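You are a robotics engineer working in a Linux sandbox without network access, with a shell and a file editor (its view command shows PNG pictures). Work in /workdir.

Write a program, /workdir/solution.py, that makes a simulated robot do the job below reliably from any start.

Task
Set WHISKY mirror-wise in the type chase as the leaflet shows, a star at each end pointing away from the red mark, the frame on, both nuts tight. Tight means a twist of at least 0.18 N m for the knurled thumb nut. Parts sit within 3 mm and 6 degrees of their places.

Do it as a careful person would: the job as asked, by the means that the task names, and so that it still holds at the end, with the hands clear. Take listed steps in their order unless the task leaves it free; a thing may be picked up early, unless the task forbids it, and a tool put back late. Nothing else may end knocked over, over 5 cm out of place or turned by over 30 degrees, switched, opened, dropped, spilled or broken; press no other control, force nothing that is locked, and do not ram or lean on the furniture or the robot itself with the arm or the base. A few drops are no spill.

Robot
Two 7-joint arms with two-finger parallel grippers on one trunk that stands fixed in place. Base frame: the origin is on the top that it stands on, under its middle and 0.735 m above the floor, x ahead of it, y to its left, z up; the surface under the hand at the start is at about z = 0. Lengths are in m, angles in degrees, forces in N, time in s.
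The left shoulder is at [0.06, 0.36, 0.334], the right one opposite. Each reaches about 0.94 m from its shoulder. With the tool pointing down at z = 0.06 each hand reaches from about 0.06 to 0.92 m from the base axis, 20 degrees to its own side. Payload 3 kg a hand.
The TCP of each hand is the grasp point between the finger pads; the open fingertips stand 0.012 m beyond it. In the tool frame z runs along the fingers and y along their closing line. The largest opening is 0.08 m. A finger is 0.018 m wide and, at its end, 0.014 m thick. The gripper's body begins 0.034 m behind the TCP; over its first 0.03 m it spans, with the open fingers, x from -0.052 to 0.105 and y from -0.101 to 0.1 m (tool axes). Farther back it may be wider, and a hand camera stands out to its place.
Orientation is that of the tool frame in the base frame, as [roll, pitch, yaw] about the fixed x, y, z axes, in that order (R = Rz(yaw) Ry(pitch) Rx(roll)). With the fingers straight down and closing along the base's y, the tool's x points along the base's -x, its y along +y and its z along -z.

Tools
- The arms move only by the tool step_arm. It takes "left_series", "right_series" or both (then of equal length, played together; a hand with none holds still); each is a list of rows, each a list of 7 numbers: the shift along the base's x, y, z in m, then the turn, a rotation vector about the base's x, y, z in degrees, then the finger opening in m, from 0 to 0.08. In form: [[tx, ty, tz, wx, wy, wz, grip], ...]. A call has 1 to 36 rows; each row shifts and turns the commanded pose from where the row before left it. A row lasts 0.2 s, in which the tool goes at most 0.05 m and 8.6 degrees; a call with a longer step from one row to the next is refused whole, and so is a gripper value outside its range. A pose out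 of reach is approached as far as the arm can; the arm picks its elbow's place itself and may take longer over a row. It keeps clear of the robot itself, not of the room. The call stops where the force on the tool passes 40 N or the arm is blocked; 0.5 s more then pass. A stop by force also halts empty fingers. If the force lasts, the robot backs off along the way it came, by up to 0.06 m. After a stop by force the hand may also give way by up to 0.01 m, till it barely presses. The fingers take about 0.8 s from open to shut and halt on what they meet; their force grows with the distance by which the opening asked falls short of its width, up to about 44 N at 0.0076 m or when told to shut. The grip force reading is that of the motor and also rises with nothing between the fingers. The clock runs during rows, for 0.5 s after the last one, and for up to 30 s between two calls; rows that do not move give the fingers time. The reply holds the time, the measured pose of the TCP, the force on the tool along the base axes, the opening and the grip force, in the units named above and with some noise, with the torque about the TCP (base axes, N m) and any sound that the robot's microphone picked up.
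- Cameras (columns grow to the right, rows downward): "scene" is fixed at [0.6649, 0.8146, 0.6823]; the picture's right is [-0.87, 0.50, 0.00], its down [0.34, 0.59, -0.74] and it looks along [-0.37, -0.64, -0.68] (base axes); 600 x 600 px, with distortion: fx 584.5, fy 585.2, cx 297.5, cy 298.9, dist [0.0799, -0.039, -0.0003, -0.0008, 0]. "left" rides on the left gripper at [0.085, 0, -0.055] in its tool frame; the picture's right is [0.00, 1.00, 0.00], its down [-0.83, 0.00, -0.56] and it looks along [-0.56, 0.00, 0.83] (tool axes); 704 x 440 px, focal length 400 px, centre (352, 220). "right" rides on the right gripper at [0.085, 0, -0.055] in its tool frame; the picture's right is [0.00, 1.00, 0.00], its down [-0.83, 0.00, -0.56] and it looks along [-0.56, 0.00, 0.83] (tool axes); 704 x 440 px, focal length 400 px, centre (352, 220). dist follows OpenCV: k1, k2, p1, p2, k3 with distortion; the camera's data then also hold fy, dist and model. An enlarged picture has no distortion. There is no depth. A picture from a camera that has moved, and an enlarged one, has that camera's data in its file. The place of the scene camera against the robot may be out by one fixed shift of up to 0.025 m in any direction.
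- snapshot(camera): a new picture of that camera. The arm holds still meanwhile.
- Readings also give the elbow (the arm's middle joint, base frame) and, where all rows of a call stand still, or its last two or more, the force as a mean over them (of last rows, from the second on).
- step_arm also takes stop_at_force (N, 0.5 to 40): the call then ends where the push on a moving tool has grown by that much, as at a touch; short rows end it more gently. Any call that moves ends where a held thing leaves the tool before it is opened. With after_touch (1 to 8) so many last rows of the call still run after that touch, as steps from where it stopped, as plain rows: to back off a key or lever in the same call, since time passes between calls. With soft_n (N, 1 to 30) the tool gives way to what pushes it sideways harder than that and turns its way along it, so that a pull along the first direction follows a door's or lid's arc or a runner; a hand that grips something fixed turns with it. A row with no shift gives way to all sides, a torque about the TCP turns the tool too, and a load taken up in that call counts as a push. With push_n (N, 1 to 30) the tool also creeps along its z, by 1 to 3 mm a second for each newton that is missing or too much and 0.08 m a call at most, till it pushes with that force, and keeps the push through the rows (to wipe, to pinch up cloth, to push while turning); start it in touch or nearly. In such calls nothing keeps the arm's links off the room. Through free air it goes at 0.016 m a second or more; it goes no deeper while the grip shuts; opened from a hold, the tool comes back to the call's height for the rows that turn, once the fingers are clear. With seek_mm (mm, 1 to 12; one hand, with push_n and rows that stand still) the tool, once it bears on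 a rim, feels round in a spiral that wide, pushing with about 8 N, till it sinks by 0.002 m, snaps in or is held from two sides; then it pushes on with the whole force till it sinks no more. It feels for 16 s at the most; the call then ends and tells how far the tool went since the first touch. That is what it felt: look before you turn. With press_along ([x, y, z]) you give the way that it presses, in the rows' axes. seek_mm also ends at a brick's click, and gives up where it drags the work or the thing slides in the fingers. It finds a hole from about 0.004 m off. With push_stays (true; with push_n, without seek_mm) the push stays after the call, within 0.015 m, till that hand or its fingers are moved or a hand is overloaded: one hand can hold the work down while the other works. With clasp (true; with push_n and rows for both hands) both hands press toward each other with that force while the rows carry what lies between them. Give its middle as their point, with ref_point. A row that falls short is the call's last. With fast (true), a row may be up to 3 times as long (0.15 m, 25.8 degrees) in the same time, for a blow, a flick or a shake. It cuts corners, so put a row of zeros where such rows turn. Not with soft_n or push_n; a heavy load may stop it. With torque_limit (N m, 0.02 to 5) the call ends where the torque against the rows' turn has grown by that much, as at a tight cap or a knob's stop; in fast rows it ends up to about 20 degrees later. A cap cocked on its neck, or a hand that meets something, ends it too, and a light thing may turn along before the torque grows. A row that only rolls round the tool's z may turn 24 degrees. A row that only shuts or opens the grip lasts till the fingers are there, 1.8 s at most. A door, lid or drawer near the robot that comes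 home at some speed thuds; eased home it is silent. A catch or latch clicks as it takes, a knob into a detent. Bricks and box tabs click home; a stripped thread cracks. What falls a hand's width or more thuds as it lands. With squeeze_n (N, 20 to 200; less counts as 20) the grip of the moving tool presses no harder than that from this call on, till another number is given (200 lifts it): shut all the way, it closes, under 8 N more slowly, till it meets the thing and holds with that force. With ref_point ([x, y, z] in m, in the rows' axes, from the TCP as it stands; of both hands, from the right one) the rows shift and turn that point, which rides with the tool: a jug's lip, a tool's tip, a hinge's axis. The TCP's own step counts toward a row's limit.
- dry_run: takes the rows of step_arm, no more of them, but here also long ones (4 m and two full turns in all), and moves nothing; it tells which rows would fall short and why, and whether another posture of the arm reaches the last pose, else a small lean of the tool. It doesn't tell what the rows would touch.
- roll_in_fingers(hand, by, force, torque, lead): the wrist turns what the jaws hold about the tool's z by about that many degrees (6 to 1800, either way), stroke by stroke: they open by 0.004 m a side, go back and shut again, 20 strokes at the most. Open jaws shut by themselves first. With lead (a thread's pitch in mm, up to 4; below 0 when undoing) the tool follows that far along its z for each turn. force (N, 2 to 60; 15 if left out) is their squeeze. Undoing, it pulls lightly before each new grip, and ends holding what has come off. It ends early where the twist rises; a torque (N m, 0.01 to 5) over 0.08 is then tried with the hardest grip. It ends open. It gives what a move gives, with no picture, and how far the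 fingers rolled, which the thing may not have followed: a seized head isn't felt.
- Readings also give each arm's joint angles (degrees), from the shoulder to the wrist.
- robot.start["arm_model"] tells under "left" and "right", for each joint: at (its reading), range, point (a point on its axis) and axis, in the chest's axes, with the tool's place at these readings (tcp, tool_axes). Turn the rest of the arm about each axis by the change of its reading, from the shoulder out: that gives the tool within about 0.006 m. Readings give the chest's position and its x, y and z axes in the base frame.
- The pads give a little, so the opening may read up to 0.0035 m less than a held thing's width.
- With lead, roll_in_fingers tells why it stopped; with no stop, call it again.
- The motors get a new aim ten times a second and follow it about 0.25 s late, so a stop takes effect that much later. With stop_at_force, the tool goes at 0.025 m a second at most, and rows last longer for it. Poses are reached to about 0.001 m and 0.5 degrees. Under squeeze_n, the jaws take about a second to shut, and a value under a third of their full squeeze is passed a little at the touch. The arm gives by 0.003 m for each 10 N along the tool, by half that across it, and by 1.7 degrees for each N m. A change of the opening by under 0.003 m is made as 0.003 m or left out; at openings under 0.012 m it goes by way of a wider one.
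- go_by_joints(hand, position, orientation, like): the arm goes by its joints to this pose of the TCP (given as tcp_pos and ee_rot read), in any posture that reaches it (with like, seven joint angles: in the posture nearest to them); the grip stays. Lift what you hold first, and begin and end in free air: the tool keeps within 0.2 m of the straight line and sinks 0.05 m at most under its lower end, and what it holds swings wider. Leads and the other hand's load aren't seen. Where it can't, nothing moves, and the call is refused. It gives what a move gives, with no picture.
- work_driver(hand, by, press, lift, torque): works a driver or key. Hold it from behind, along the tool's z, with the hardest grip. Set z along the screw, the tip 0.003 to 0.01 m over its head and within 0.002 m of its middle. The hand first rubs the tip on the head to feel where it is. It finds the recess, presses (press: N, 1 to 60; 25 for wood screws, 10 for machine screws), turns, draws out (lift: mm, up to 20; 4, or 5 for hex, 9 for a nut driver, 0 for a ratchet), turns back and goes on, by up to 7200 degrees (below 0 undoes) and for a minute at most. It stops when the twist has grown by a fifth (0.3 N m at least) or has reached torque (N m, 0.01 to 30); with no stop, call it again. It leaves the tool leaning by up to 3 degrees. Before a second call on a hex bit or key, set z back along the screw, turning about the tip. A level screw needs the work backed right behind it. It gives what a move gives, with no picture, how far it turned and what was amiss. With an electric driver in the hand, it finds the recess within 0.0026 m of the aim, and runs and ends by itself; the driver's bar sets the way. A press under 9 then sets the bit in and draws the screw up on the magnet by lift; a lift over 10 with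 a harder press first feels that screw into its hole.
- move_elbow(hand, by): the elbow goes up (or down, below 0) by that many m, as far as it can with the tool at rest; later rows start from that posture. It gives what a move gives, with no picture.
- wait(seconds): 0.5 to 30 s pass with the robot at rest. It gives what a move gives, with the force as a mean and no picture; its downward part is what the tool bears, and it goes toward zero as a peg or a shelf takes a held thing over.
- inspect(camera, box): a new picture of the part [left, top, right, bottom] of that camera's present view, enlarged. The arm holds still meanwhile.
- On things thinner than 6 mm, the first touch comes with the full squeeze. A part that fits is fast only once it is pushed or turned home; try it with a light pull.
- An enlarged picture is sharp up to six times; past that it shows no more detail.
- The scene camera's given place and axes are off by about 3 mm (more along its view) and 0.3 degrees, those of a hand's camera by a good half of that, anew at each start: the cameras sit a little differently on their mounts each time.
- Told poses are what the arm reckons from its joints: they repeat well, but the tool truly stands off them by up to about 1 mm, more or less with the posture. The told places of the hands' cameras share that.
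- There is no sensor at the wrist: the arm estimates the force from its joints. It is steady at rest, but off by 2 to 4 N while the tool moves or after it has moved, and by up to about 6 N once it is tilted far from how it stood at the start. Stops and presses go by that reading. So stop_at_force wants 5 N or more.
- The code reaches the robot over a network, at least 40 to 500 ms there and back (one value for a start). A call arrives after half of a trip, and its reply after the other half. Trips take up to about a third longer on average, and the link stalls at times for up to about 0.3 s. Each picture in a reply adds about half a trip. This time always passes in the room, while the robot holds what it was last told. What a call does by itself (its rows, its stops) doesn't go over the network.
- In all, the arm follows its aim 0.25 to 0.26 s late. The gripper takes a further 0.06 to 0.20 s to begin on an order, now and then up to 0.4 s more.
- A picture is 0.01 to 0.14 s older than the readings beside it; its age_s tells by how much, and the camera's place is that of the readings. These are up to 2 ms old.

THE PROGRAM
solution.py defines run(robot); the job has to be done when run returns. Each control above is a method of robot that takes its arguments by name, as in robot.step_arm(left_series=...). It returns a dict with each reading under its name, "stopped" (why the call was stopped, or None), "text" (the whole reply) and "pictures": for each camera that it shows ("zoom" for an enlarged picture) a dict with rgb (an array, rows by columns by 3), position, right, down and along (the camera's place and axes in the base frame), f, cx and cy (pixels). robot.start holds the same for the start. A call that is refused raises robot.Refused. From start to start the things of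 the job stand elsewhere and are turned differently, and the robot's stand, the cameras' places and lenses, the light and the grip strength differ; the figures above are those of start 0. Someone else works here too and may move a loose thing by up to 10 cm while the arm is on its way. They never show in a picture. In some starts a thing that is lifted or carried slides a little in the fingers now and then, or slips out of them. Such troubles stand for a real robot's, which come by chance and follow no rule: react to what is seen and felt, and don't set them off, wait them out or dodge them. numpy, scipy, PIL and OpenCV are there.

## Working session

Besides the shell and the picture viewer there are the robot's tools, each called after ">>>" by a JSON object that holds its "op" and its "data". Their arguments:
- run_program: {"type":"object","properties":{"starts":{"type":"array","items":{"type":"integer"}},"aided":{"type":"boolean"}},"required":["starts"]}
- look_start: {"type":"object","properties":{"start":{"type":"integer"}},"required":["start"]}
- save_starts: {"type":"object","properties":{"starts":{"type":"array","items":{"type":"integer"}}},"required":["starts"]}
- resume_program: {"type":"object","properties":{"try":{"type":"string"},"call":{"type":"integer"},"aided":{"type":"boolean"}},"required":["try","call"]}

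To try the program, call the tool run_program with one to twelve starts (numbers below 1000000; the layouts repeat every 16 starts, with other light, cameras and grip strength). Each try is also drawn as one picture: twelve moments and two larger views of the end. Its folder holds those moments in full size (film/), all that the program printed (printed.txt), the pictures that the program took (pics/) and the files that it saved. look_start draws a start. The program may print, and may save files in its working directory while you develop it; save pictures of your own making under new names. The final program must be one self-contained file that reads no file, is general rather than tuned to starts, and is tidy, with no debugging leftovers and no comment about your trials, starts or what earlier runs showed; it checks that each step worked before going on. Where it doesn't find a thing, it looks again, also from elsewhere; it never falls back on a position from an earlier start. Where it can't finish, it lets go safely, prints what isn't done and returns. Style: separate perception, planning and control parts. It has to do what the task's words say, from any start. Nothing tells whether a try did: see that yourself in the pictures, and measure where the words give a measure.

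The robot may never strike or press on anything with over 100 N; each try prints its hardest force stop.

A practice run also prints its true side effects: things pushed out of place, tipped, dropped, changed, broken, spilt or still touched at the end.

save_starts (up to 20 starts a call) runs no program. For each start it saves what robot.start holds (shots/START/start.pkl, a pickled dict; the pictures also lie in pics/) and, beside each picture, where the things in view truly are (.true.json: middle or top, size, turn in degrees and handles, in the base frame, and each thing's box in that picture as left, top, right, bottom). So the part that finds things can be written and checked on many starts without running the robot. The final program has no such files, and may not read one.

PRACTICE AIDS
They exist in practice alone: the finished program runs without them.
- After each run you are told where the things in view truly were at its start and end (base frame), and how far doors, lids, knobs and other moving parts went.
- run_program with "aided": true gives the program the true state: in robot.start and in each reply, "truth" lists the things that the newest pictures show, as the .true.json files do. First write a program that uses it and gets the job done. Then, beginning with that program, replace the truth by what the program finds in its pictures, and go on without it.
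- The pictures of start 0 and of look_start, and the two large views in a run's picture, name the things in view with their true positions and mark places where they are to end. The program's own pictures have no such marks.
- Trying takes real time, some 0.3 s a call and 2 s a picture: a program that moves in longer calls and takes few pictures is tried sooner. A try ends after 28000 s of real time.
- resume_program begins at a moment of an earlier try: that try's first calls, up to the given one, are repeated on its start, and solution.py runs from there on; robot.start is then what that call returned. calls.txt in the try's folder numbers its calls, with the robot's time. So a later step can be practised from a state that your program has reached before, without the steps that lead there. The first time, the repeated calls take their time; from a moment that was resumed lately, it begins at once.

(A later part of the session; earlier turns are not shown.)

>>> {"op": "run_program", "data": {"starts": [109,110,111,112,113,114,115,116,117,118,119,120]}}

```text
start 109: the program ran to its end; ended at 1494 s after 745 calls; force stops 0; side effects: none; picture: runs/054_start109/film.png
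truly, at the start (base frame, m): steel type chase middle [0.359, 0.189, 0.022], turned -135.0 degrees; brass star type middle [0.204, 0.189, 0.019], turned -110.0 degrees; brass letter y type middle [0.186, 0.095, 0.019], turned 88.0 degrees; brass letter k type middle [0.423, 0.413, 0.019], turned -112.0 degrees; brass letter s type middle [0.318, 0.27, 0.019], turned 31.0 degrees; brass letter i type middle [0.235, 0.266, 0.019], turned 47.0 degrees; brass letter w type middle [0.347, 0.388, 0.019], turned 0.0 degrees; brass star type middle [0.404, 0.35, 0.019], turned -116.0 degrees; orange clamp frame middle [0.492, 0.17, 0.018], turned -133.0 degrees; knurled thumb nut middle [0.339, 0.023, 0.007], turned 137.0 degrees; knurled thumb nut middle [0.229, -0.015, 0.007], turned 102.0 degrees; strap stamp leaflet middle [0.621, 0.004, 0.133], turned -136.0 degrees; frame rest middle [0.492, 0.17, 0.007], turned -133.0 degrees
truly, at the end (base frame, m): steel type chase middle [0.357, 0.19, 0.022], turned -135.0 degrees; brass star type middle [0.296, 0.145, 0.029], turned -135.0 degrees; brass letter y type middle [0.387, 0.234, 0.029], turned -135.0 degrees; brass letter k type middle [0.372, 0.22, 0.029], turned -135.0 degrees; brass letter s type middle [0.358, 0.206, 0.029], turned -135.0 degrees; brass letter i type middle [0.347, 0.195, 0.029], turned 45.0 degrees; brass letter h type middle [0.333, 0.182, 0.029], turned -135.0 degrees; brass letter w type middle [0.314, 0.163, 0.029], turned -135.0 degrees; brass star type middle [0.403, 0.25, 0.029], turned -135.0 degrees; orange clamp frame middle [0.35, 0.197, 0.026], turned 45.0 degrees; knurled thumb nut middle [0.269, 0.118, 0.037], turned -72.0 degrees; knurled thumb nut middle [0.43, 0.277, 0.037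], turned 71.0 degrees
Setback: the star is not where it was.
Setback: the H slipped out of the fingers.
Setback: the star slipped out of the fingers.
Setback: the nut slipped out of the fingers.
Done: the line is set, the frame is on and both nuts are tight.

start 110: the program ran to its end; ended at 1123 s after 495 calls; force stops 0; side effects: none; picture: runs/054_start110/film.png
truly, at the start (base frame, m): steel type chase middle [0.358, 0.187, 0.022], turned -132.0 degrees; brass star type middle [0.189, 0.172, 0.019], turned -109.0 degrees; brass letter y type middle [0.248, 0.2, 0.019], turned -136.0 degrees; brass letter k type middle [0.466, 0.374, 0.019], turned 15.0 degrees; brass letter s type middle [0.186, 0.092, 0.019], turned -28.0 degrees; brass letter i type middle [0.299, 0.278, 0.019], turned 7.0 degrees; brass letter h type middle [0.096, 0.135, 0.019], turned 62.0 degrees; brass letter w type middle [0.236, 0.295, 0.019], turned 109.0 degrees; brass star type middle [0.403, 0.409, 0.019], turned 41.0 degrees; orange clamp frame middle [0.533, 0.19, 0.018], turned -127.0 degrees; knurled thumb nut middle [0.302, -0.051, 0.007], turned -139.0 degrees; knurled thumb nut middle [0.369, -0.034, 0.007], turned 166.0 degrees; strap stamp leaflet middle [0.611, 0.0, 0.133], turned -136.0 degrees; frame rest middle [0.533, 0.19, 0.007], turned -127.0 degrees; small carton of rivets middle [0.437, -0.285, 0.025], turned -131.0 degrees
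truly, at the end (base frame, m): steel type chase middle [0.358, 0.188, 0.022], turned -132.0 degrees; brass star type middle [0.3, 0.139, 0.029], turned -132.0 degrees; brass letter y type middle [0.385, 0.234, 0.029], turned -132.0 degrees; brass letter k type middle [0.371, 0.218, 0.029], turned -132.0 degrees; brass letter s type middle [0.358, 0.204, 0.029], turned 48.0 degrees; brass letter i type middle [0.348, 0.193, 0.029], turned -132.0 degrees; brass letter h type middle [0.335, 0.178, 0.029], turned 48.0 degrees; brass letter w type middle [0.317, 0.158, 0.029], turned -132.0 degrees; brass star type middle [0.4, 0.251, 0.029], turned -132.0 degrees; orange clamp frame middle [0.35, 0.194, 0.026], turned 48.0 degrees; knurled thumb nut middle [0.274, 0.111, 0.037], turned -1.0 degrees; knurled thumb nut middle [0.425, 0.279, 0.037], turned 55.0 degrees
Done: the line is set, the frame is on and both nuts are tight.

start 111: the program ran to its end; ended at 1112 s after 530 calls; force stops 0; side effects: none; picture: runs/054_start111/film.png
truly, at the start (base frame, m): steel type chase middle [0.413, 0.268, 0.022], turned -137.0 degrees; brass star type middle [0.246, 0.394, 0.019], turned -18.0 degrees; brass letter y type middle [0.246, 0.239, 0.019], turned 56.0 degrees; brass letter k type middle [0.428, 0.573, 0.019], turned -162.0 degrees; brass letter s type middle [0.303, 0.301, 0.019], turned -32.0 degrees; brass letter i type middle [0.305, 0.377, 0.019], turned 134.0 degrees; brass letter h type middle [0.234, 0.126, 0.019], turned 7.0 degrees; brass letter w type middle [0.355, 0.355, 0.019], turned 4.0 degrees; brass star type middle [0.344, 0.49, 0.019], turned -21.0 degrees; orange clamp frame middle [0.507, 0.224, 0.018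], turned -138.0 degrees; knurled thumb nut middle [0.407, 0.079, 0.007], turned -120.0 degrees; strap stamp leaflet middle [0.636, 0.063, 0.133], turned -143.0 degrees; frame rest middle [0.507, 0.224, 0.007], turned -138.0 degrees
truly, at the end (base frame, m): steel type chase middle [0.41, 0.269, 0.022], turned -137.0 degrees; brass star type middle [0.348, 0.226, 0.029], turned -137.0 degrees; brass letter y type middle [0.442, 0.312, 0.029], turned -137.0 degrees; brass letter k type middle [0.427, 0.298, 0.029], turned -137.0 degrees; brass letter s type middle [0.412, 0.285, 0.029], turned 43.0 degrees; brass letter i type middle [0.401, 0.275, 0.029], turned -137.0 degrees; brass letter h type middle [0.387, 0.262, 0.029], turned -137.0 degrees; brass letter w type middle [0.367, 0.244, 0.029], turned -137.0 degrees; brass star type middle [0.459, 0.328, 0.029], turned -138.0 degrees; orange clamp frame middle [0.403, 0.276, 0.026], turned 42.0 degrees; knurled thumb nut middle [0.486, 0.353, 0.037], turned -2.0 degrees; knurled thumb nut middle [0.32, 0.201, 0.037], turned 10.0 degrees
Setback: the S slipped out of the fingers.
Done: the line is set, the frame is on and both nuts are tight.

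start 112: the program ran to its end; ended at 1177 s after 530 calls; force stops 0; side effects: none; picture: runs/054_start112/film.png
truly, at the start (base frame, m): steel type chase middle [0.4, 0.236, 0.022], turned -135.0 degrees; brass star type middle [0.216, 0.296, 0.019], turned -71.0 degrees; brass letter y type middle [0.117, 0.186, 0.019], turned 133.0 degrees; brass letter k type middle [0.464, 0.443, 0.019], turned 121.0 degrees; brass letter s type middle [0.276, 0.395, 0.019], turned -97.0 degrees; brass letter i type middle [0.388, 0.353, 0.019], turned -64.0 degrees; brass letter h type middle [0.256, 0.22, 0.019], turned 142.0 degrees; brass letter w type middle [0.305, 0.305, 0.019], turned -180.0 degrees; brass star type middle [0.423, 0.412, 0.019], turned -149.0 degrees; orange clamp frame middle [0.493, 0.205, 0.018], turned -135.0 degrees; knurled thumb nut middle [0.314, 0.041, 0.007], turned -155.0 degrees; knurled thumb nut middle [0.209, 0.161, 0.007], turned 80.0 degrees; strap stamp leaflet middle [0.595, 0.035, 0.133], turned -142.0 degrees; frame rest middle [0.493, 0.205, 0.007], turned -135.0 degrees
truly, at the end (base frame, m): steel type chase middle [0.398, 0.237, 0.022], turned -134.0 degrees; brass star type middle [0.338, 0.191, 0.029], turned -135.0 degrees; brass letter y type middle [0.427, 0.282, 0.029], turned -134.0 degrees; brass letter k type middle [0.412, 0.267, 0.029], turned -135.0 degrees; brass letter s type middle [0.399, 0.253, 0.029], turned -135.0 degrees; brass letter i type middle [0.388, 0.243, 0.029], turned 45.0 degrees; brass letter h type middle [0.374, 0.229, 0.029], turned -135.0 degrees; brass letter w type middle [0.356, 0.21, 0.029], turned -135.0 degrees; brass star type middle [0.443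, 0.299, 0.029], turned -135.0 degrees; orange clamp frame middle [0.39, 0.244, 0.026], turned -135.0 degrees; knurled thumb nut middle [0.469, 0.325, 0.037], turned 160.0 degrees; knurled thumb nut middle [0.311, 0.164, 0.037], turned 108.0 degrees
Done: the line is set, the frame is on and both nuts are tight.

start 113: the program ran to its end; ended at 1095 s after 477 calls; force stops 0; side effects: none; picture: runs/054_start113/film.png
truly, at the start (base frame, m): steel type chase middle [0.466, 0.295, 0.022], turned -135.0 degrees; brass star type middle [0.276, 0.34, 0.019], turned -99.0 degrees; brass letter y type middle [0.29, 0.236, 0.019], turned -129.0 degrees; brass letter k type middle [0.66, 0.487, 0.019], turned -132.0 degrees; brass letter s type middle [0.381, 0.332, 0.019], turned 126.0 degrees; brass letter i type middle [0.485, 0.523, 0.019], turned 15.0 degrees; brass letter h type middle [0.285, 0.177, 0.019], turned -56.0 degrees; brass letter w type middle [0.405, 0.398, 0.019], turned -29.0 degrees; brass star type middle [0.5, 0.438, 0.019], turned 162.0 degrees; orange clamp frame middle [0.604, 0.272, 0.018], turned -136.0 degrees; knurled thumb nut middle [0.352, 0.174, 0.007], turned -46.0 degrees; knurled thumb nut middle [0.356, 0.109, 0.007], turned -162.0 degrees; strap stamp leaflet middle [0.701, 0.123, 0.133], turned -131.0 degrees; frame rest middle [0.604, 0.272, 0.007], turned -136.0 degrees; small carton of rivets middle [0.543, -0.178, 0.025], turned -131.0 degrees
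truly, at the end (base frame, m): steel type chase middle [0.465, 0.295, 0.022], turned -135.0 degrees; brass star type middle [0.404, 0.249, 0.029], turned -135.0 degrees; brass letter y type middle [0.494, 0.34, 0.029], turned -135.0 degrees; brass letter k type middle [0.479, 0.325, 0.029], turned -135.0 degrees; brass letter s type middle [0.466, 0.311, 0.029], turned -135.0 degrees; brass letter i type middle [0.455, 0.3, 0.029], turned -135.0 degrees; brass letter h type middle [0.441, 0.287, 0.029], turned 45.0 degrees; brass letter w type middle [0.422, 0.268, 0.029], turned -135.0 degrees; brass star type middle [0.509, 0.355, 0.029], turned -135.0 degrees; orange clamp frame middle [0.458, 0.302, 0.026], turned 45.0 degrees; knurled thumb nut middle [0.377, 0.223, 0.037], turned 149.0 degrees; knurled thumb nut middle [0.537, 0.382, 0.037], turned 14.0 degrees
Done: the line is set, the frame is on and both nuts are tight.

start 114: the program ran to its end; ended at 1218 s after 505 calls; force stops 0; side effects: none; picture: runs/054_start114/film.png
truly, at the start (base frame, m): steel type chase middle [0.395, 0.224, 0.022], turned -135.0 degrees; brass star type middle [0.333, 0.262, 0.019], turned -145.0 degrees; brass letter y type middle [0.192, 0.146, 0.019], turned 129.0 degrees; brass letter k type middle [0.405, 0.38, 0.019], turned -121.0 degrees; brass letter s type middle [0.271, 0.205, 0.019], turned -42.0 degrees; brass letter i type middle [0.34, 0.356, 0.019], turned 105.0 degrees; brass letter h type middle [0.187, 0.287, 0.019], turned -78.0 degrees; brass letter w type middle [0.269, 0.288, 0.019], turned -41.0 degrees; brass star type middle [0.521, 0.442, 0.019], turned -47.0 degrees; orange clamp frame middle [0.505,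 0.155, 0.018], turned -128.0 degrees; knurled thumb nut middle [0.318, 0.007, 0.007], turned 13.0 degrees; knurled thumb nut middle [0.35, 0.043, 0.007], turned 134.0 degrees; strap stamp leaflet middle [0.634, 0.035, 0.133], turned -132.0 degrees; frame rest middle [0.505, 0.155, 0.007], turned -128.0 degrees; small carton of rivets middle [0.472, -0.249, 0.025], turned -131.0 degrees
truly, at the end (base frame, m): steel type chase middle [0.392, 0.225, 0.022], turned -135.0 degrees; brass star type middle [0.331, 0.179, 0.029], turned -135.0 degrees; brass letter y type middle [0.421, 0.27, 0.029], turned -135.0 degrees; brass letter k type middle [0.406, 0.255, 0.029], turned -134.0 degrees; brass letter s type middle [0.393, 0.242, 0.029], turned 45.0 degrees; brass letter i type middle [0.382, 0.231, 0.029], turned -135.0 degrees; brass letter h type middle [0.368, 0.217, 0.029], turned -135.0 degrees; brass letter w type middle [0.35, 0.197, 0.029], turned -135.0 degrees; brass star type middle [0.437, 0.286, 0.029], turned -134.0 degrees; orange clamp frame middle [0.384, 0.232, 0.026], turned 45.0 degrees; knurled thumb nut middle [0.463, 0.313, 0.037], turned -121.0 degrees; knurled thumb nut middle [0.305, 0.152, 0.037], turned -48.0 degrees
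Done: the line is set, the frame is on and both nuts are tight.

start 115: the program ran to its end; ended at 1047 s after 493 calls; force stops 0; side effects: none; picture: runs/054_start115/film.png
truly, at the start (base frame, m): steel type chase middle [0.423, 0.307, 0.022], turned -130.0 degrees; brass star type middle [0.321, 0.325, 0.019], turned 4.0 degrees; brass letter y type middle [0.228, 0.418, 0.019], turned -82.0 degrees; brass letter k type middle [0.585, 0.524, 0.019], turned 146.0 degrees; brass letter s type middle [0.395, 0.402, 0.019], turned 66.0 degrees; brass letter i type middle [0.457, 0.476, 0.019], turned -123.0 degrees; brass letter h type middle [0.328, 0.078, 0.019], turned -61.0 degrees; brass letter w type middle [0.398, 0.483, 0.019], turned 51.0 degrees; brass star type middle [0.526, 0.556, 0.019], turned 90.0 degrees; orange clamp frame middle [0.602, 0.298, 0.018], turned -118.0 degrees; knurled thumb nut middle [0.477, 0.168, 0.007], turned 47.0 degrees; knurled thumb nut middle [0.385, 0.044, 0.007], turned -171.0 degrees; strap stamp leaflet middle [0.705, 0.103, 0.133], turned -137.0 degrees; frame rest middle [0.602, 0.298, 0.007], turned -118.0 degrees; small carton of rivets middle [0.543, -0.178, 0.025], turned -131.0 degrees; small carton of burrs middle [0.488, -0.234, 0.033], turned -136.0 degrees
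truly, at the end (base frame, m): steel type chase middle [0.42, 0.307, 0.022], turned -130.0 degrees; brass star type middle [0.364, 0.256, 0.029], turned -130.0 degrees; brass letter y type middle [0.445, 0.355, 0.029], turned -130.0 degrees; brass letter k type middle [0.432, 0.339, 0.029], turned -130.0 degrees; brass letter s type middle [0.42, 0.324, 0.029], turned 50.0 degrees; brass letter i type middle [0.41, 0.312, 0.029], turned -130.0 degrees; brass letter h type middle [0.398, 0.297, 0.029], turned -130.0 degrees; brass letter w type middle [0.381, 0.276, 0.029], turned -130.0 degrees; brass star type middle [0.459, 0.371, 0.029], turned -130.0 degrees; orange clamp frame middle [0.413, 0.314, 0.026], turned 50.0 degrees; knurled thumb nut middle [0.34, 0.227, 0.037], turned 156.0 degrees; knurled thumb nut middle [0.484, 0.401, 0.037], turned 14.0 degrees
Setback: the star is not where it was.
Done: the line is set, the frame is on and both nuts are tight.

start 116: the program ran to its end; ended at 1172 s after 542 calls; force stops 0; side effects: none; picture: runs/054_start116/film.png
truly, at the start (base frame, m): steel type chase middle [0.423, 0.26, 0.022], turned -138.0 degrees; brass star type middle [0.269, 0.26, 0.019], turned 14.0 degrees; brass letter y type middle [0.189, 0.287, 0.019], turned 105.0 degrees; brass letter k type middle [0.446, 0.406, 0.019], turned 171.0 degrees; brass letter s type middle [0.253, 0.407, 0.019], turned 65.0 degrees; brass letter i type middle [0.229, 0.363, 0.019], turned -24.0 degrees; brass letter h type middle [0.118, 0.206, 0.019], turned -152.0 degrees; brass letter w type middle [0.37, 0.435, 0.019], turned 45.0 degrees; brass star type middle [0.327, 0.529, 0.019], turned -173.0 degrees;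 orange clamp frame middle [0.497, 0.177, 0.018], turned -139.0 degrees; knurled thumb nut middle [0.356, 0.071, 0.007], turned 9.0 degrees; knurled thumb nut middle [0.226, 0.169, 0.007], turned 22.0 degrees; strap stamp leaflet middle [0.602, 0.008, 0.133], turned -137.0 degrees; frame rest middle [0.497, 0.177, 0.007], turned -139.0 degrees
truly, at the end (base frame, m): steel type chase middle [0.425, 0.26, 0.022], turned -137.0 degrees; brass star type middle [0.362, 0.217, 0.029], turned -138.0 degrees; brass letter y type middle [0.455, 0.304, 0.029], turned -137.0 degrees; brass letter k type middle [0.44, 0.289, 0.029], turned -137.0 degrees; brass letter s type middle [0.426, 0.276, 0.029], turned 43.0 degrees; brass letter i type middle [0.415, 0.266, 0.029], turned 43.0 degrees; brass letter h type middle [0.4, 0.253, 0.029], turned -138.0 degrees; brass letter w type middle [0.381, 0.235, 0.029], turned -138.0 degrees; brass star type middle [0.471, 0.318, 0.029], turned -137.0 degrees; orange clamp frame middle [0.417, 0.267, 0.026], turned 43.0 degrees; knurled thumb nut middle [0.5, 0.345, 0.037], turned 180.0 degrees; knurled thumb nut middle [0.334, 0.192, 0.037], turned 46.0 degrees
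Done: the line is set, the frame is on and both nuts are tight.

start 117: the program ran to its end; ended at 1094 s after 698 calls; force stops 0; side effects: none; picture: runs/054_start117/film.png
truly, at the start (base frame, m): steel type chase middle [0.394, 0.231, 0.022], turned -129.0 degrees; brass star type middle [0.21, 0.196, 0.019], turned -165.0 degrees; brass letter y type middle [0.231, 0.1, 0.019], turned 129.0 degrees; brass letter k type middle [0.278, 0.506, 0.019], turned 114.0 degrees; brass letter s type middle [0.312, 0.3, 0.019], turned -69.0 degrees; brass letter i type middle [0.475, 0.397, 0.019], turned -139.0 degrees; brass letter h type middle [0.108, 0.216, 0.019], turned 81.0 degrees; brass letter w type middle [0.355, 0.329, 0.019], turned 87.0 degrees; brass star type middle [0.272, 0.406, 0.019], turned 30.0 degrees; orange clamp frame middle [0.559, 0.231, 0.018], turned -130.0 degrees; knurled thumb nut middle [0.375, 0.081, 0.007], turned 133.0 degrees; knurled thumb nut middle [0.356, 0.027, 0.007], turned -39.0 degrees; strap stamp leaflet middle [0.631, 0.032, 0.133], turned -130.0 degrees; frame rest middle [0.559, 0.231, 0.007], turned -130.0 degrees; small carton of rivets middle [0.472, -0.249, 0.025], turned -131.0 degrees
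truly, at the end (base frame, m): steel type chase middle [0.396, 0.231, 0.022], turned -128.0 degrees; brass star type middle [0.341, 0.178, 0.029], turned -129.0 degrees; brass letter y type middle [0.42, 0.278, 0.029], turned -128.0 degrees; brass letter k type middle [0.407, 0.262, 0.029], turned -128.0 degrees; brass letter s type middle [0.395, 0.247, 0.029], turned 52.0 degrees; brass letter i type middle [0.385, 0.235, 0.029], turned 52.0 degrees; brass letter h type middle [0.373, 0.22, 0.029], turned -128.0 degrees; brass letter w type middle [0.357, 0.199, 0.029], turned -128.0 degrees; brass star type middle [0.433, 0.295, 0.029], turned -129.0 degrees; orange clamp frame middle [0.388, 0.237, 0.026], turned 51.0 degrees; knurled thumb nut middle [0.317, 0.149, 0.037], turned -42.0 degrees; knurled thumb nut middle [0.458, 0.326, 0.037], turned -92.0 degrees
Done: the line is set, the frame is on and both nuts are tight.

start 118: the program ran to its end; ended at 1062 s after 486 calls; force stops 0; side effects: none; picture: runs/054_start118/film.png
truly, at the start (base frame, m): steel type chase middle [0.457, 0.282, 0.022], turned -138.0 degrees; brass star type middle [0.305, 0.339, 0.019], turned 31.0 degrees; brass letter y type middle [0.3, 0.264, 0.019], turned 141.0 degrees; brass letter k type middle [0.625, 0.471, 0.019], turned 145.0 degrees; brass letter s type middle [0.359, 0.316, 0.019], turned -166.0 degrees; brass letter i type middle [0.367, 0.428, 0.019], turned -67.0 degrees; brass letter h type middle [0.296, 0.183, 0.019], turned 139.0 degrees; brass letter w type middle [0.289, 0.405, 0.019], turned 75.0 degrees; brass star type middle [0.429, 0.517, 0.019], turned 117.0 degrees; orange clamp frame middle [0.592, 0.281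, 0.018], turned -135.0 degrees; knurled thumb nut middle [0.451, 0.148, 0.007], turned 136.0 degrees; knurled thumb nut middle [0.332, 0.081, 0.007], turned 119.0 degrees; strap stamp leaflet middle [0.637, 0.097, 0.133], turned -133.0 degrees; frame rest middle [0.592, 0.281, 0.007], turned -135.0 degrees; small carton of burrs middle [0.488, -0.234, 0.033], turned -136.0 degrees
truly, at the end (base frame, m): steel type chase middle [0.456, 0.282, 0.022], turned -139.0 degrees; brass star type middle [0.392, 0.24, 0.029], turned -139.0 degrees; brass letter y type middle [0.487, 0.325, 0.029], turned -139.0 degrees; brass letter k type middle [0.472, 0.311, 0.029], turned -139.0 degrees; brass letter s type middle [0.458, 0.298, 0.029], turned 41.0 degrees; brass letter i type middle [0.446, 0.288, 0.029], turned 41.0 degrees; brass letter h type middle [0.432, 0.275, 0.029], turned -139.0 degrees; brass letter w type middle [0.411, 0.257, 0.029], turned -139.0 degrees; brass star type middle [0.504, 0.339, 0.029], turned -139.0 degrees; orange clamp frame middle [0.449, 0.29, 0.026], turned 41.0 degrees; knurled thumb nut middle [0.363, 0.215, 0.037], turned -142.0 degrees; knurled thumb nut middle [0.533, 0.365, 0.037], turned -124.0 degrees
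Done: the line is set, the frame is on and both nuts are tight.

start 119: the program ran to its end; ended at 1187 s after 551 calls; force stops 0; side effects: none; picture: runs/054_start119/film.png
truly, at the start (base frame, m): steel type chase middle [0.484, 0.301, 0.022], turned -133.0 degrees; brass star type middle [0.308, 0.194, 0.019], turned -88.0 degrees; brass letter y type middle [0.199, 0.315, 0.019], turned 43.0 degrees; brass letter k type middle [0.468, 0.549, 0.019], turned 112.0 degrees; brass letter s type middle [0.342, 0.351, 0.019], turned 10.0 degrees; brass letter i type middle [0.41, 0.4, 0.019], turned 67.0 degrees; brass letter h type middle [0.228, 0.211, 0.019], turned -133.0 degrees; brass letter w type middle [0.371, 0.436, 0.019], turned -61.0 degrees; brass star type middle [0.434, 0.444, 0.019], turned 98.0 degrees; orange clamp frame middle [0.573, 0.246, 0.018], turned -139.0 degrees; knurled thumb nut middle [0.44, 0.045, 0.007], turned 154.0 degrees; strap stamp leaflet middle [0.671, 0.076, 0.133], turned -132.0 degrees; small carton of rivets middle [0.543, -0.179, 0.025], turned -131.0 degrees; frame rest middle [0.573, 0.246, 0.007], turned -139.0 degrees; small carton of burrs middle [0.488, -0.234, 0.033], turned -136.0 degrees; small carton of snaps middle [0.432, -0.289, 0.029], turned -138.0 degrees
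truly, at the end (base frame, m): steel type chase middle [0.482, 0.302, 0.022], turned -134.0 degrees; brass star type middle [0.422, 0.255, 0.029], turned -134.0 degrees; brass letter y type middle [0.51, 0.347, 0.029], turned -134.0 degrees; brass letter k type middle [0.496, 0.332, 0.029], turned -134.0 degrees; brass letter s type middle [0.482, 0.319, 0.029], turned 46.0 degrees; brass letter i type middle [0.472, 0.307, 0.029], turned -134.0 degrees; brass letter h type middle [0.458, 0.293, 0.029], turned 46.0 degrees; brass letter w type middle [0.44, 0.274, 0.029], turned -134.0 degrees; brass star type middle [0.526, 0.364, 0.029], turned -134.0 degrees; orange clamp frame middle [0.474, 0.309, 0.026], turned 46.0 degrees; knurled thumb nut middle [0.552, 0.391, 0.037], turned -99.0 degrees; knurled thumb nut middle [0.395, 0.228, 0.037], turned 113.0 degrees
Setback: the K slipped out of the fingers.
Setback: the star slipped out of the fingers.
Done: the line is set, the frame is on and both nuts are tight.

start 120: the program ran to its end; ended at 1308 s after 660 calls; force stops 0; side effects: none; picture: runs/054_start120/film.png
truly, at the start (base frame, m): steel type chase middle [0.331, 0.161, 0.022], turned -136.0 degrees; brass star type middle [0.216, 0.228, 0.019], turned -102.0 degrees; brass letter y type middle [0.12, 0.136, 0.019], turned 54.0 degrees; brass letter k type middle [0.364, 0.319, 0.019], turned -28.0 degrees; brass letter s type middle [0.255, 0.194, 0.019], turned 136.0 degrees; brass letter i type middle [0.405, 0.366, 0.019], turned -121.0 degrees; brass letter h type middle [0.148, -0.072, 0.019], turned -121.0 degrees; brass letter w type middle [0.3, 0.261, 0.019], turned -54.0 degrees; orange clamp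 frame middle [0.471, 0.103, 0.018], turned -132.0 degrees; knurled thumb nut middle [0.293, -0.03, 0.007], turned -1.0 degrees; knurled thumb nut middle [0.206, -0.101, 0.007], turned -68.0 degrees; strap stamp leaflet middle [0.601, -0.005, 0.133], turned -135.0 degrees; frame rest middle [0.471, 0.103, 0.007], turned -132.0 degrees
truly, at the end (base frame, m): steel type chase middle [0.328, 0.162, 0.022], turned -136.0 degrees; brass star type middle [0.267, 0.117, 0.029], turned -136.0 degrees; brass letter y type middle [0.358, 0.206, 0.029], turned -136.0 degrees; brass letter k type middle [0.344, 0.192, 0.029], turned -136.0 degrees; brass letter s type middle [0.33, 0.178, 0.029], turned -136.0 degrees; brass letter i type middle [0.319, 0.167, 0.029], turned 44.0 degrees; brass letter h type middle [0.305, 0.154, 0.029], turned -136.0 degrees; brass letter w type middle [0.286, 0.135, 0.029], turned -136.0 degrees; brass star type middle [0.374, 0.221, 0.029], turned -135.0 degrees; orange clamp frame middle [0.321, 0.17, 0.026], turned -136.0 degrees; knurled thumb nut middle [0.24, 0.091, 0.037], turned -174.0 degrees; knurled thumb nut middle [0.402, 0.249, 0.037], turned -109.0 degrees
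Setback: the nut slipped out of the fingers.
Setback: the nut slipped out of the fingers.
Setback: the nut slipped out of the fingers.
Done: the line is set, the frame is on and both nuts are tight.
```

```bash
cd /workdir; md5sum solution.py tmp/solution_v11.py; ls runs | tail -14; ls runs/054_start120; ls runs/054_start120/pics | tail -4
```

```text
b70bf1e8c662be797d6489fb977f5c41  solution.py
b70bf1e8c662be797d6489fb977f5c41  tmp/solution_v11.py
053_start85
053_start93
054_start109
054_start110
054_start111
054_start112
054_start113
054_start114
054_start115
054_start116
054_start117
054_start118
054_start119
054_start120
calls.txt
film
film.png
pics
printed.txt
solution.py
712_left.json
712_left.png
717_left.json
717_left.png
```

View /workdir/runs/054_start120/film.png

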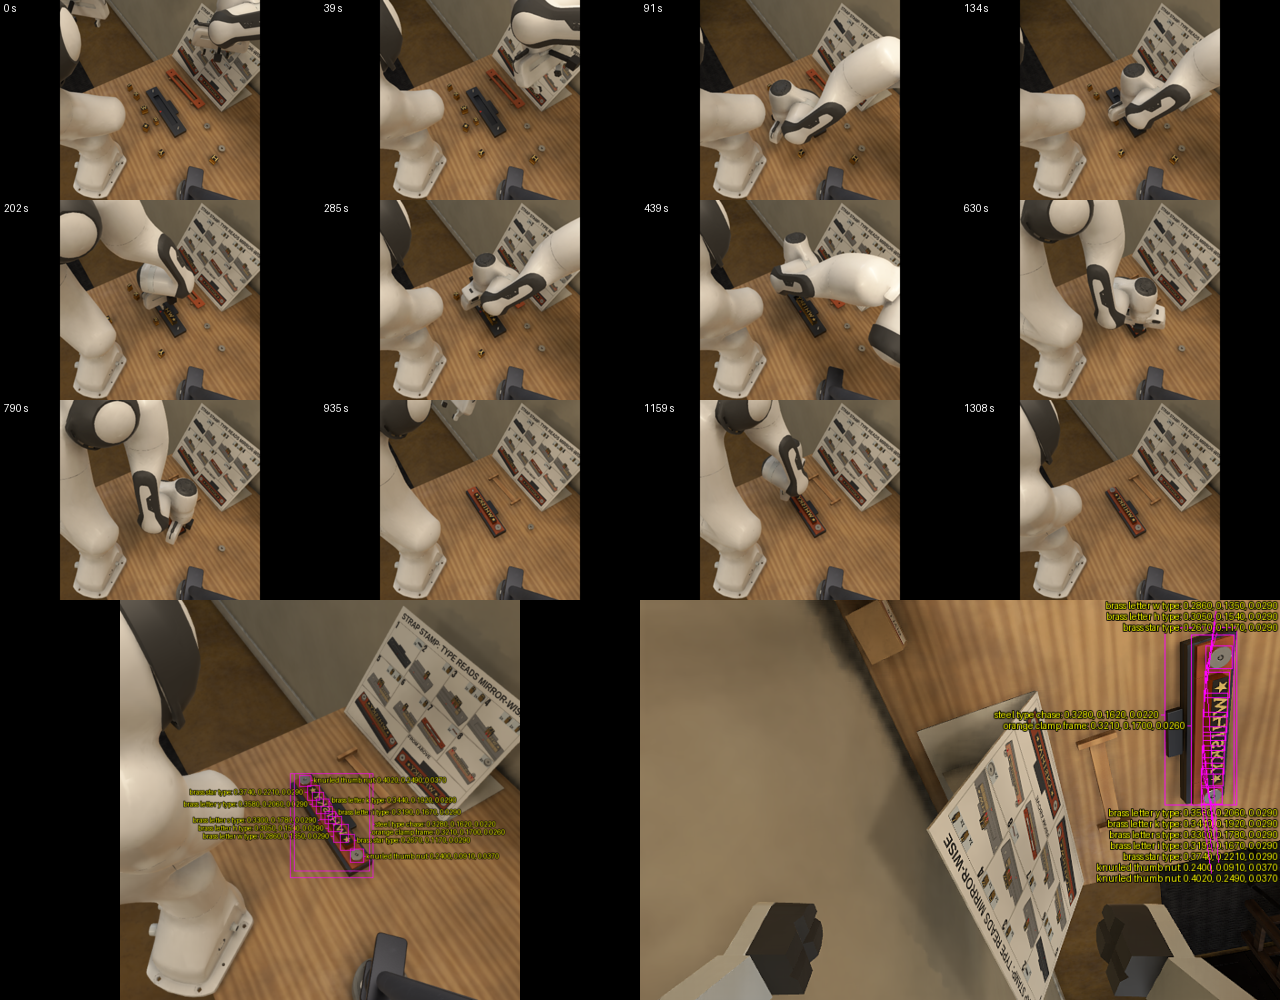

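```bash
cd /workdir; cat tmp/fin.py; head -20 tmp/end050.txt; for s in 109 110 111 112 113 114 115 116 117 118 119 120; do echo "== $s"; tail -3 runs/054_start$s/printed.txt; done
```

```text
import sys,glob,os,json
sys.path.insert(0,'/workdir/tmp')
from lg import *
ims=[];names=[]; M=plan_members()
for l in open(f'/workdir/tmp/end{sys.argv[1]}.txt'):
    a,b=l.split('|'); s,x,y,yaw=map(int,a.split()); ch=pose_of(x,y,yaw=yaw)@pose_of(y=-11); e=[]
    for m,t in zip(M,b.split(',')):
        x,y,w=map(int,t.split()); d=inverse(ch@m.pose@pose_of(x=-0.65*(m.kind in GLYPHS)))@pose_of(x,y,yaw=w); n=360/PERIOD.get(m.kind,360)
        e.append((np.hypot(*d[:2,3]),0 if m.kind=='nut' else abs(wrap(n*yaw_of(d))/n)))
    print(s,'worst offset %.1f mm, worst turn %.0f deg'%tuple(np.max(e,0)))
    r=f'/workdir/runs/{sys.argv[1]}_start{s}'; J=glob.glob(r+'/pics/*_scene.json')+glob.glob(f'/workdir/shots/{s}/pics/*scene.json')+glob.glob(f'/workdir/shots/{s}/*scene.json')
    if not J: continue
    c=json.load(open(J[0])); im=cv2.imread(sorted(glob.glob(r+'/film/*.png'))[-1]); k=400/600
    g=grid_on(ch@pose_of(z=36),175,60,0.5)[::-1]-1000*np.array(c['position']); loc=g@np.array([c['right'],c['down'],c['along']]).T
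    u=loc[...,:2]/loc[...,2:]; r2=(u**2).sum(-1,keepdims=True); dd=c.get('dist',[0,0]); u=u*(1+dd[0]*r2+dd[1]*r2**2)
    ims.append(cv2.remap(im,((u*c['f']+(c["cx"],c["cy"]))*k+(120,0)).astype(np.float32),None,cv2.INTER_CUBIC)); names.append(str(s))
if ims: cv2.imwrite('/workdir/tmp/o.png',sheet(ims,2,1.0,names))
print(len(ims))
85 393 231 -129|338 179 -129,354 199 -129,371 220 -129,383 235 51,392 247 51,405 262 -129,418 279 -129,432 296 -129,385 237 51,314 150 0,456 326 0
86 457 282 -138|394 240 -138,413 257 -138,433 275 -138,447 288 42,459 298 42,473 311 -138,488 325 -138,504 340 -138,450 289 42,365 215 0,533 366 0
87 484 301 -133|425 254 -134,443 273 -134,461 292 47,474 307 -133,485 318 47,498 332 -133,512 347 -133,527 362 -133,476 308 46,399 227 0,554 391 0
88 328 162 -136|267 117 -136,286 136 -136,305 154 -136,318 168 44,330 178 -136,343 192 -136,358 206 -136,375 222 -136,321 169 -136,240 91 0,402 249 0
89 359 189 -135|298 143 -135,317 161 -135,336 180 45,349 194 -135,360 205 45,374 219 -135,388 233 -135,404 250 -135,352 195 45,272 116 0,431 277 0
90 414 231 -133|354 183 -133,372 202 -133,391 222 -133,404 236 47,414 247 -133,428 261 -133,442 277 -133,457 293 -133,406 238 47,328 156 0,483 321 0
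91 383 201 -134|323 154 -134,341 173 -134,360 192 46,373 206 -134,383 217 -134,397 231 -134,411 246 -134,427 262 -134,375 207 -134,296 127 0,453 290 0
92 378 246 -134|318 199 -134,336 218 -134,354 237 -134,368 251 46,379 262 46,392 276 -134,407 291 -134,422 307 -134,370 253 45,291 173 0,449 334 0
93 359 189 -135|298 144 -135,316 162 -135,335 181 -135,349 194 45,360 205 -135,374 219 -135,388 234 -135,404 250 -135,351 196 45,271 117 0,431 277 0
94 357 188 -132|299 139 -132,316 158 -132,334 178 48,347 193 -132,357 204 48,370 218 -132,384 234 -132,399 251 -132,350 195 48,273 111 0,424 279 0
95 412 268 -136|350 224 -137,369 242 -136,388 261 -136,402 274 -136,414 285 -136,428 298 -136,443 312 -137,459 328 -136,405 275 43,323 198 0,486 354 0
96 397 237 -135|336 192 -135,354 210 -135,373 229 -135,387 243 45,398 254 -135,412 267 -135,426 282 -135,442 298 -135,389 245 -136,309 166 0,469 324 0
== 109
Setback: the star slipped out of the fingers.
Setback: the nut slipped out of the fingers.
Done: the line is set, the frame is on and both nuts are tight.
== 110
Done: the line is set, the frame is on and both nuts are tight.
== 111
Setback: the S slipped out of the fingers.
Done: the line is set, the frame is on and both nuts are tight.
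== 112
Done: the line is set, the frame is on and both nuts are tight.
== 113
Done: the line is set, the frame is on and both nuts are tight.
== 114
Done: the line is set, the frame is on and both nuts are tight.
== 115
Setback: the star is not where it was.
Done: the line is set, the frame is on and both nuts are tight.
== 116
Done: the line is set, the frame is on and both nuts are tight.
== 117
Done: the line is set, the frame is on and both nuts are tight.
== 118
Done: the line is set, the frame is on and both nuts are tight.
== 119
Setback: the K slipped out of the fingers.
Setback: the star slipped out of the fingers.
Done: the line is set, the frame is on and both nuts are tight.
== 120
Setback: the nut slipped out of the fingers.
Setback: the nut slipped out of the fingers.
Done: the line is set, the frame is on and both nuts are tight.
```

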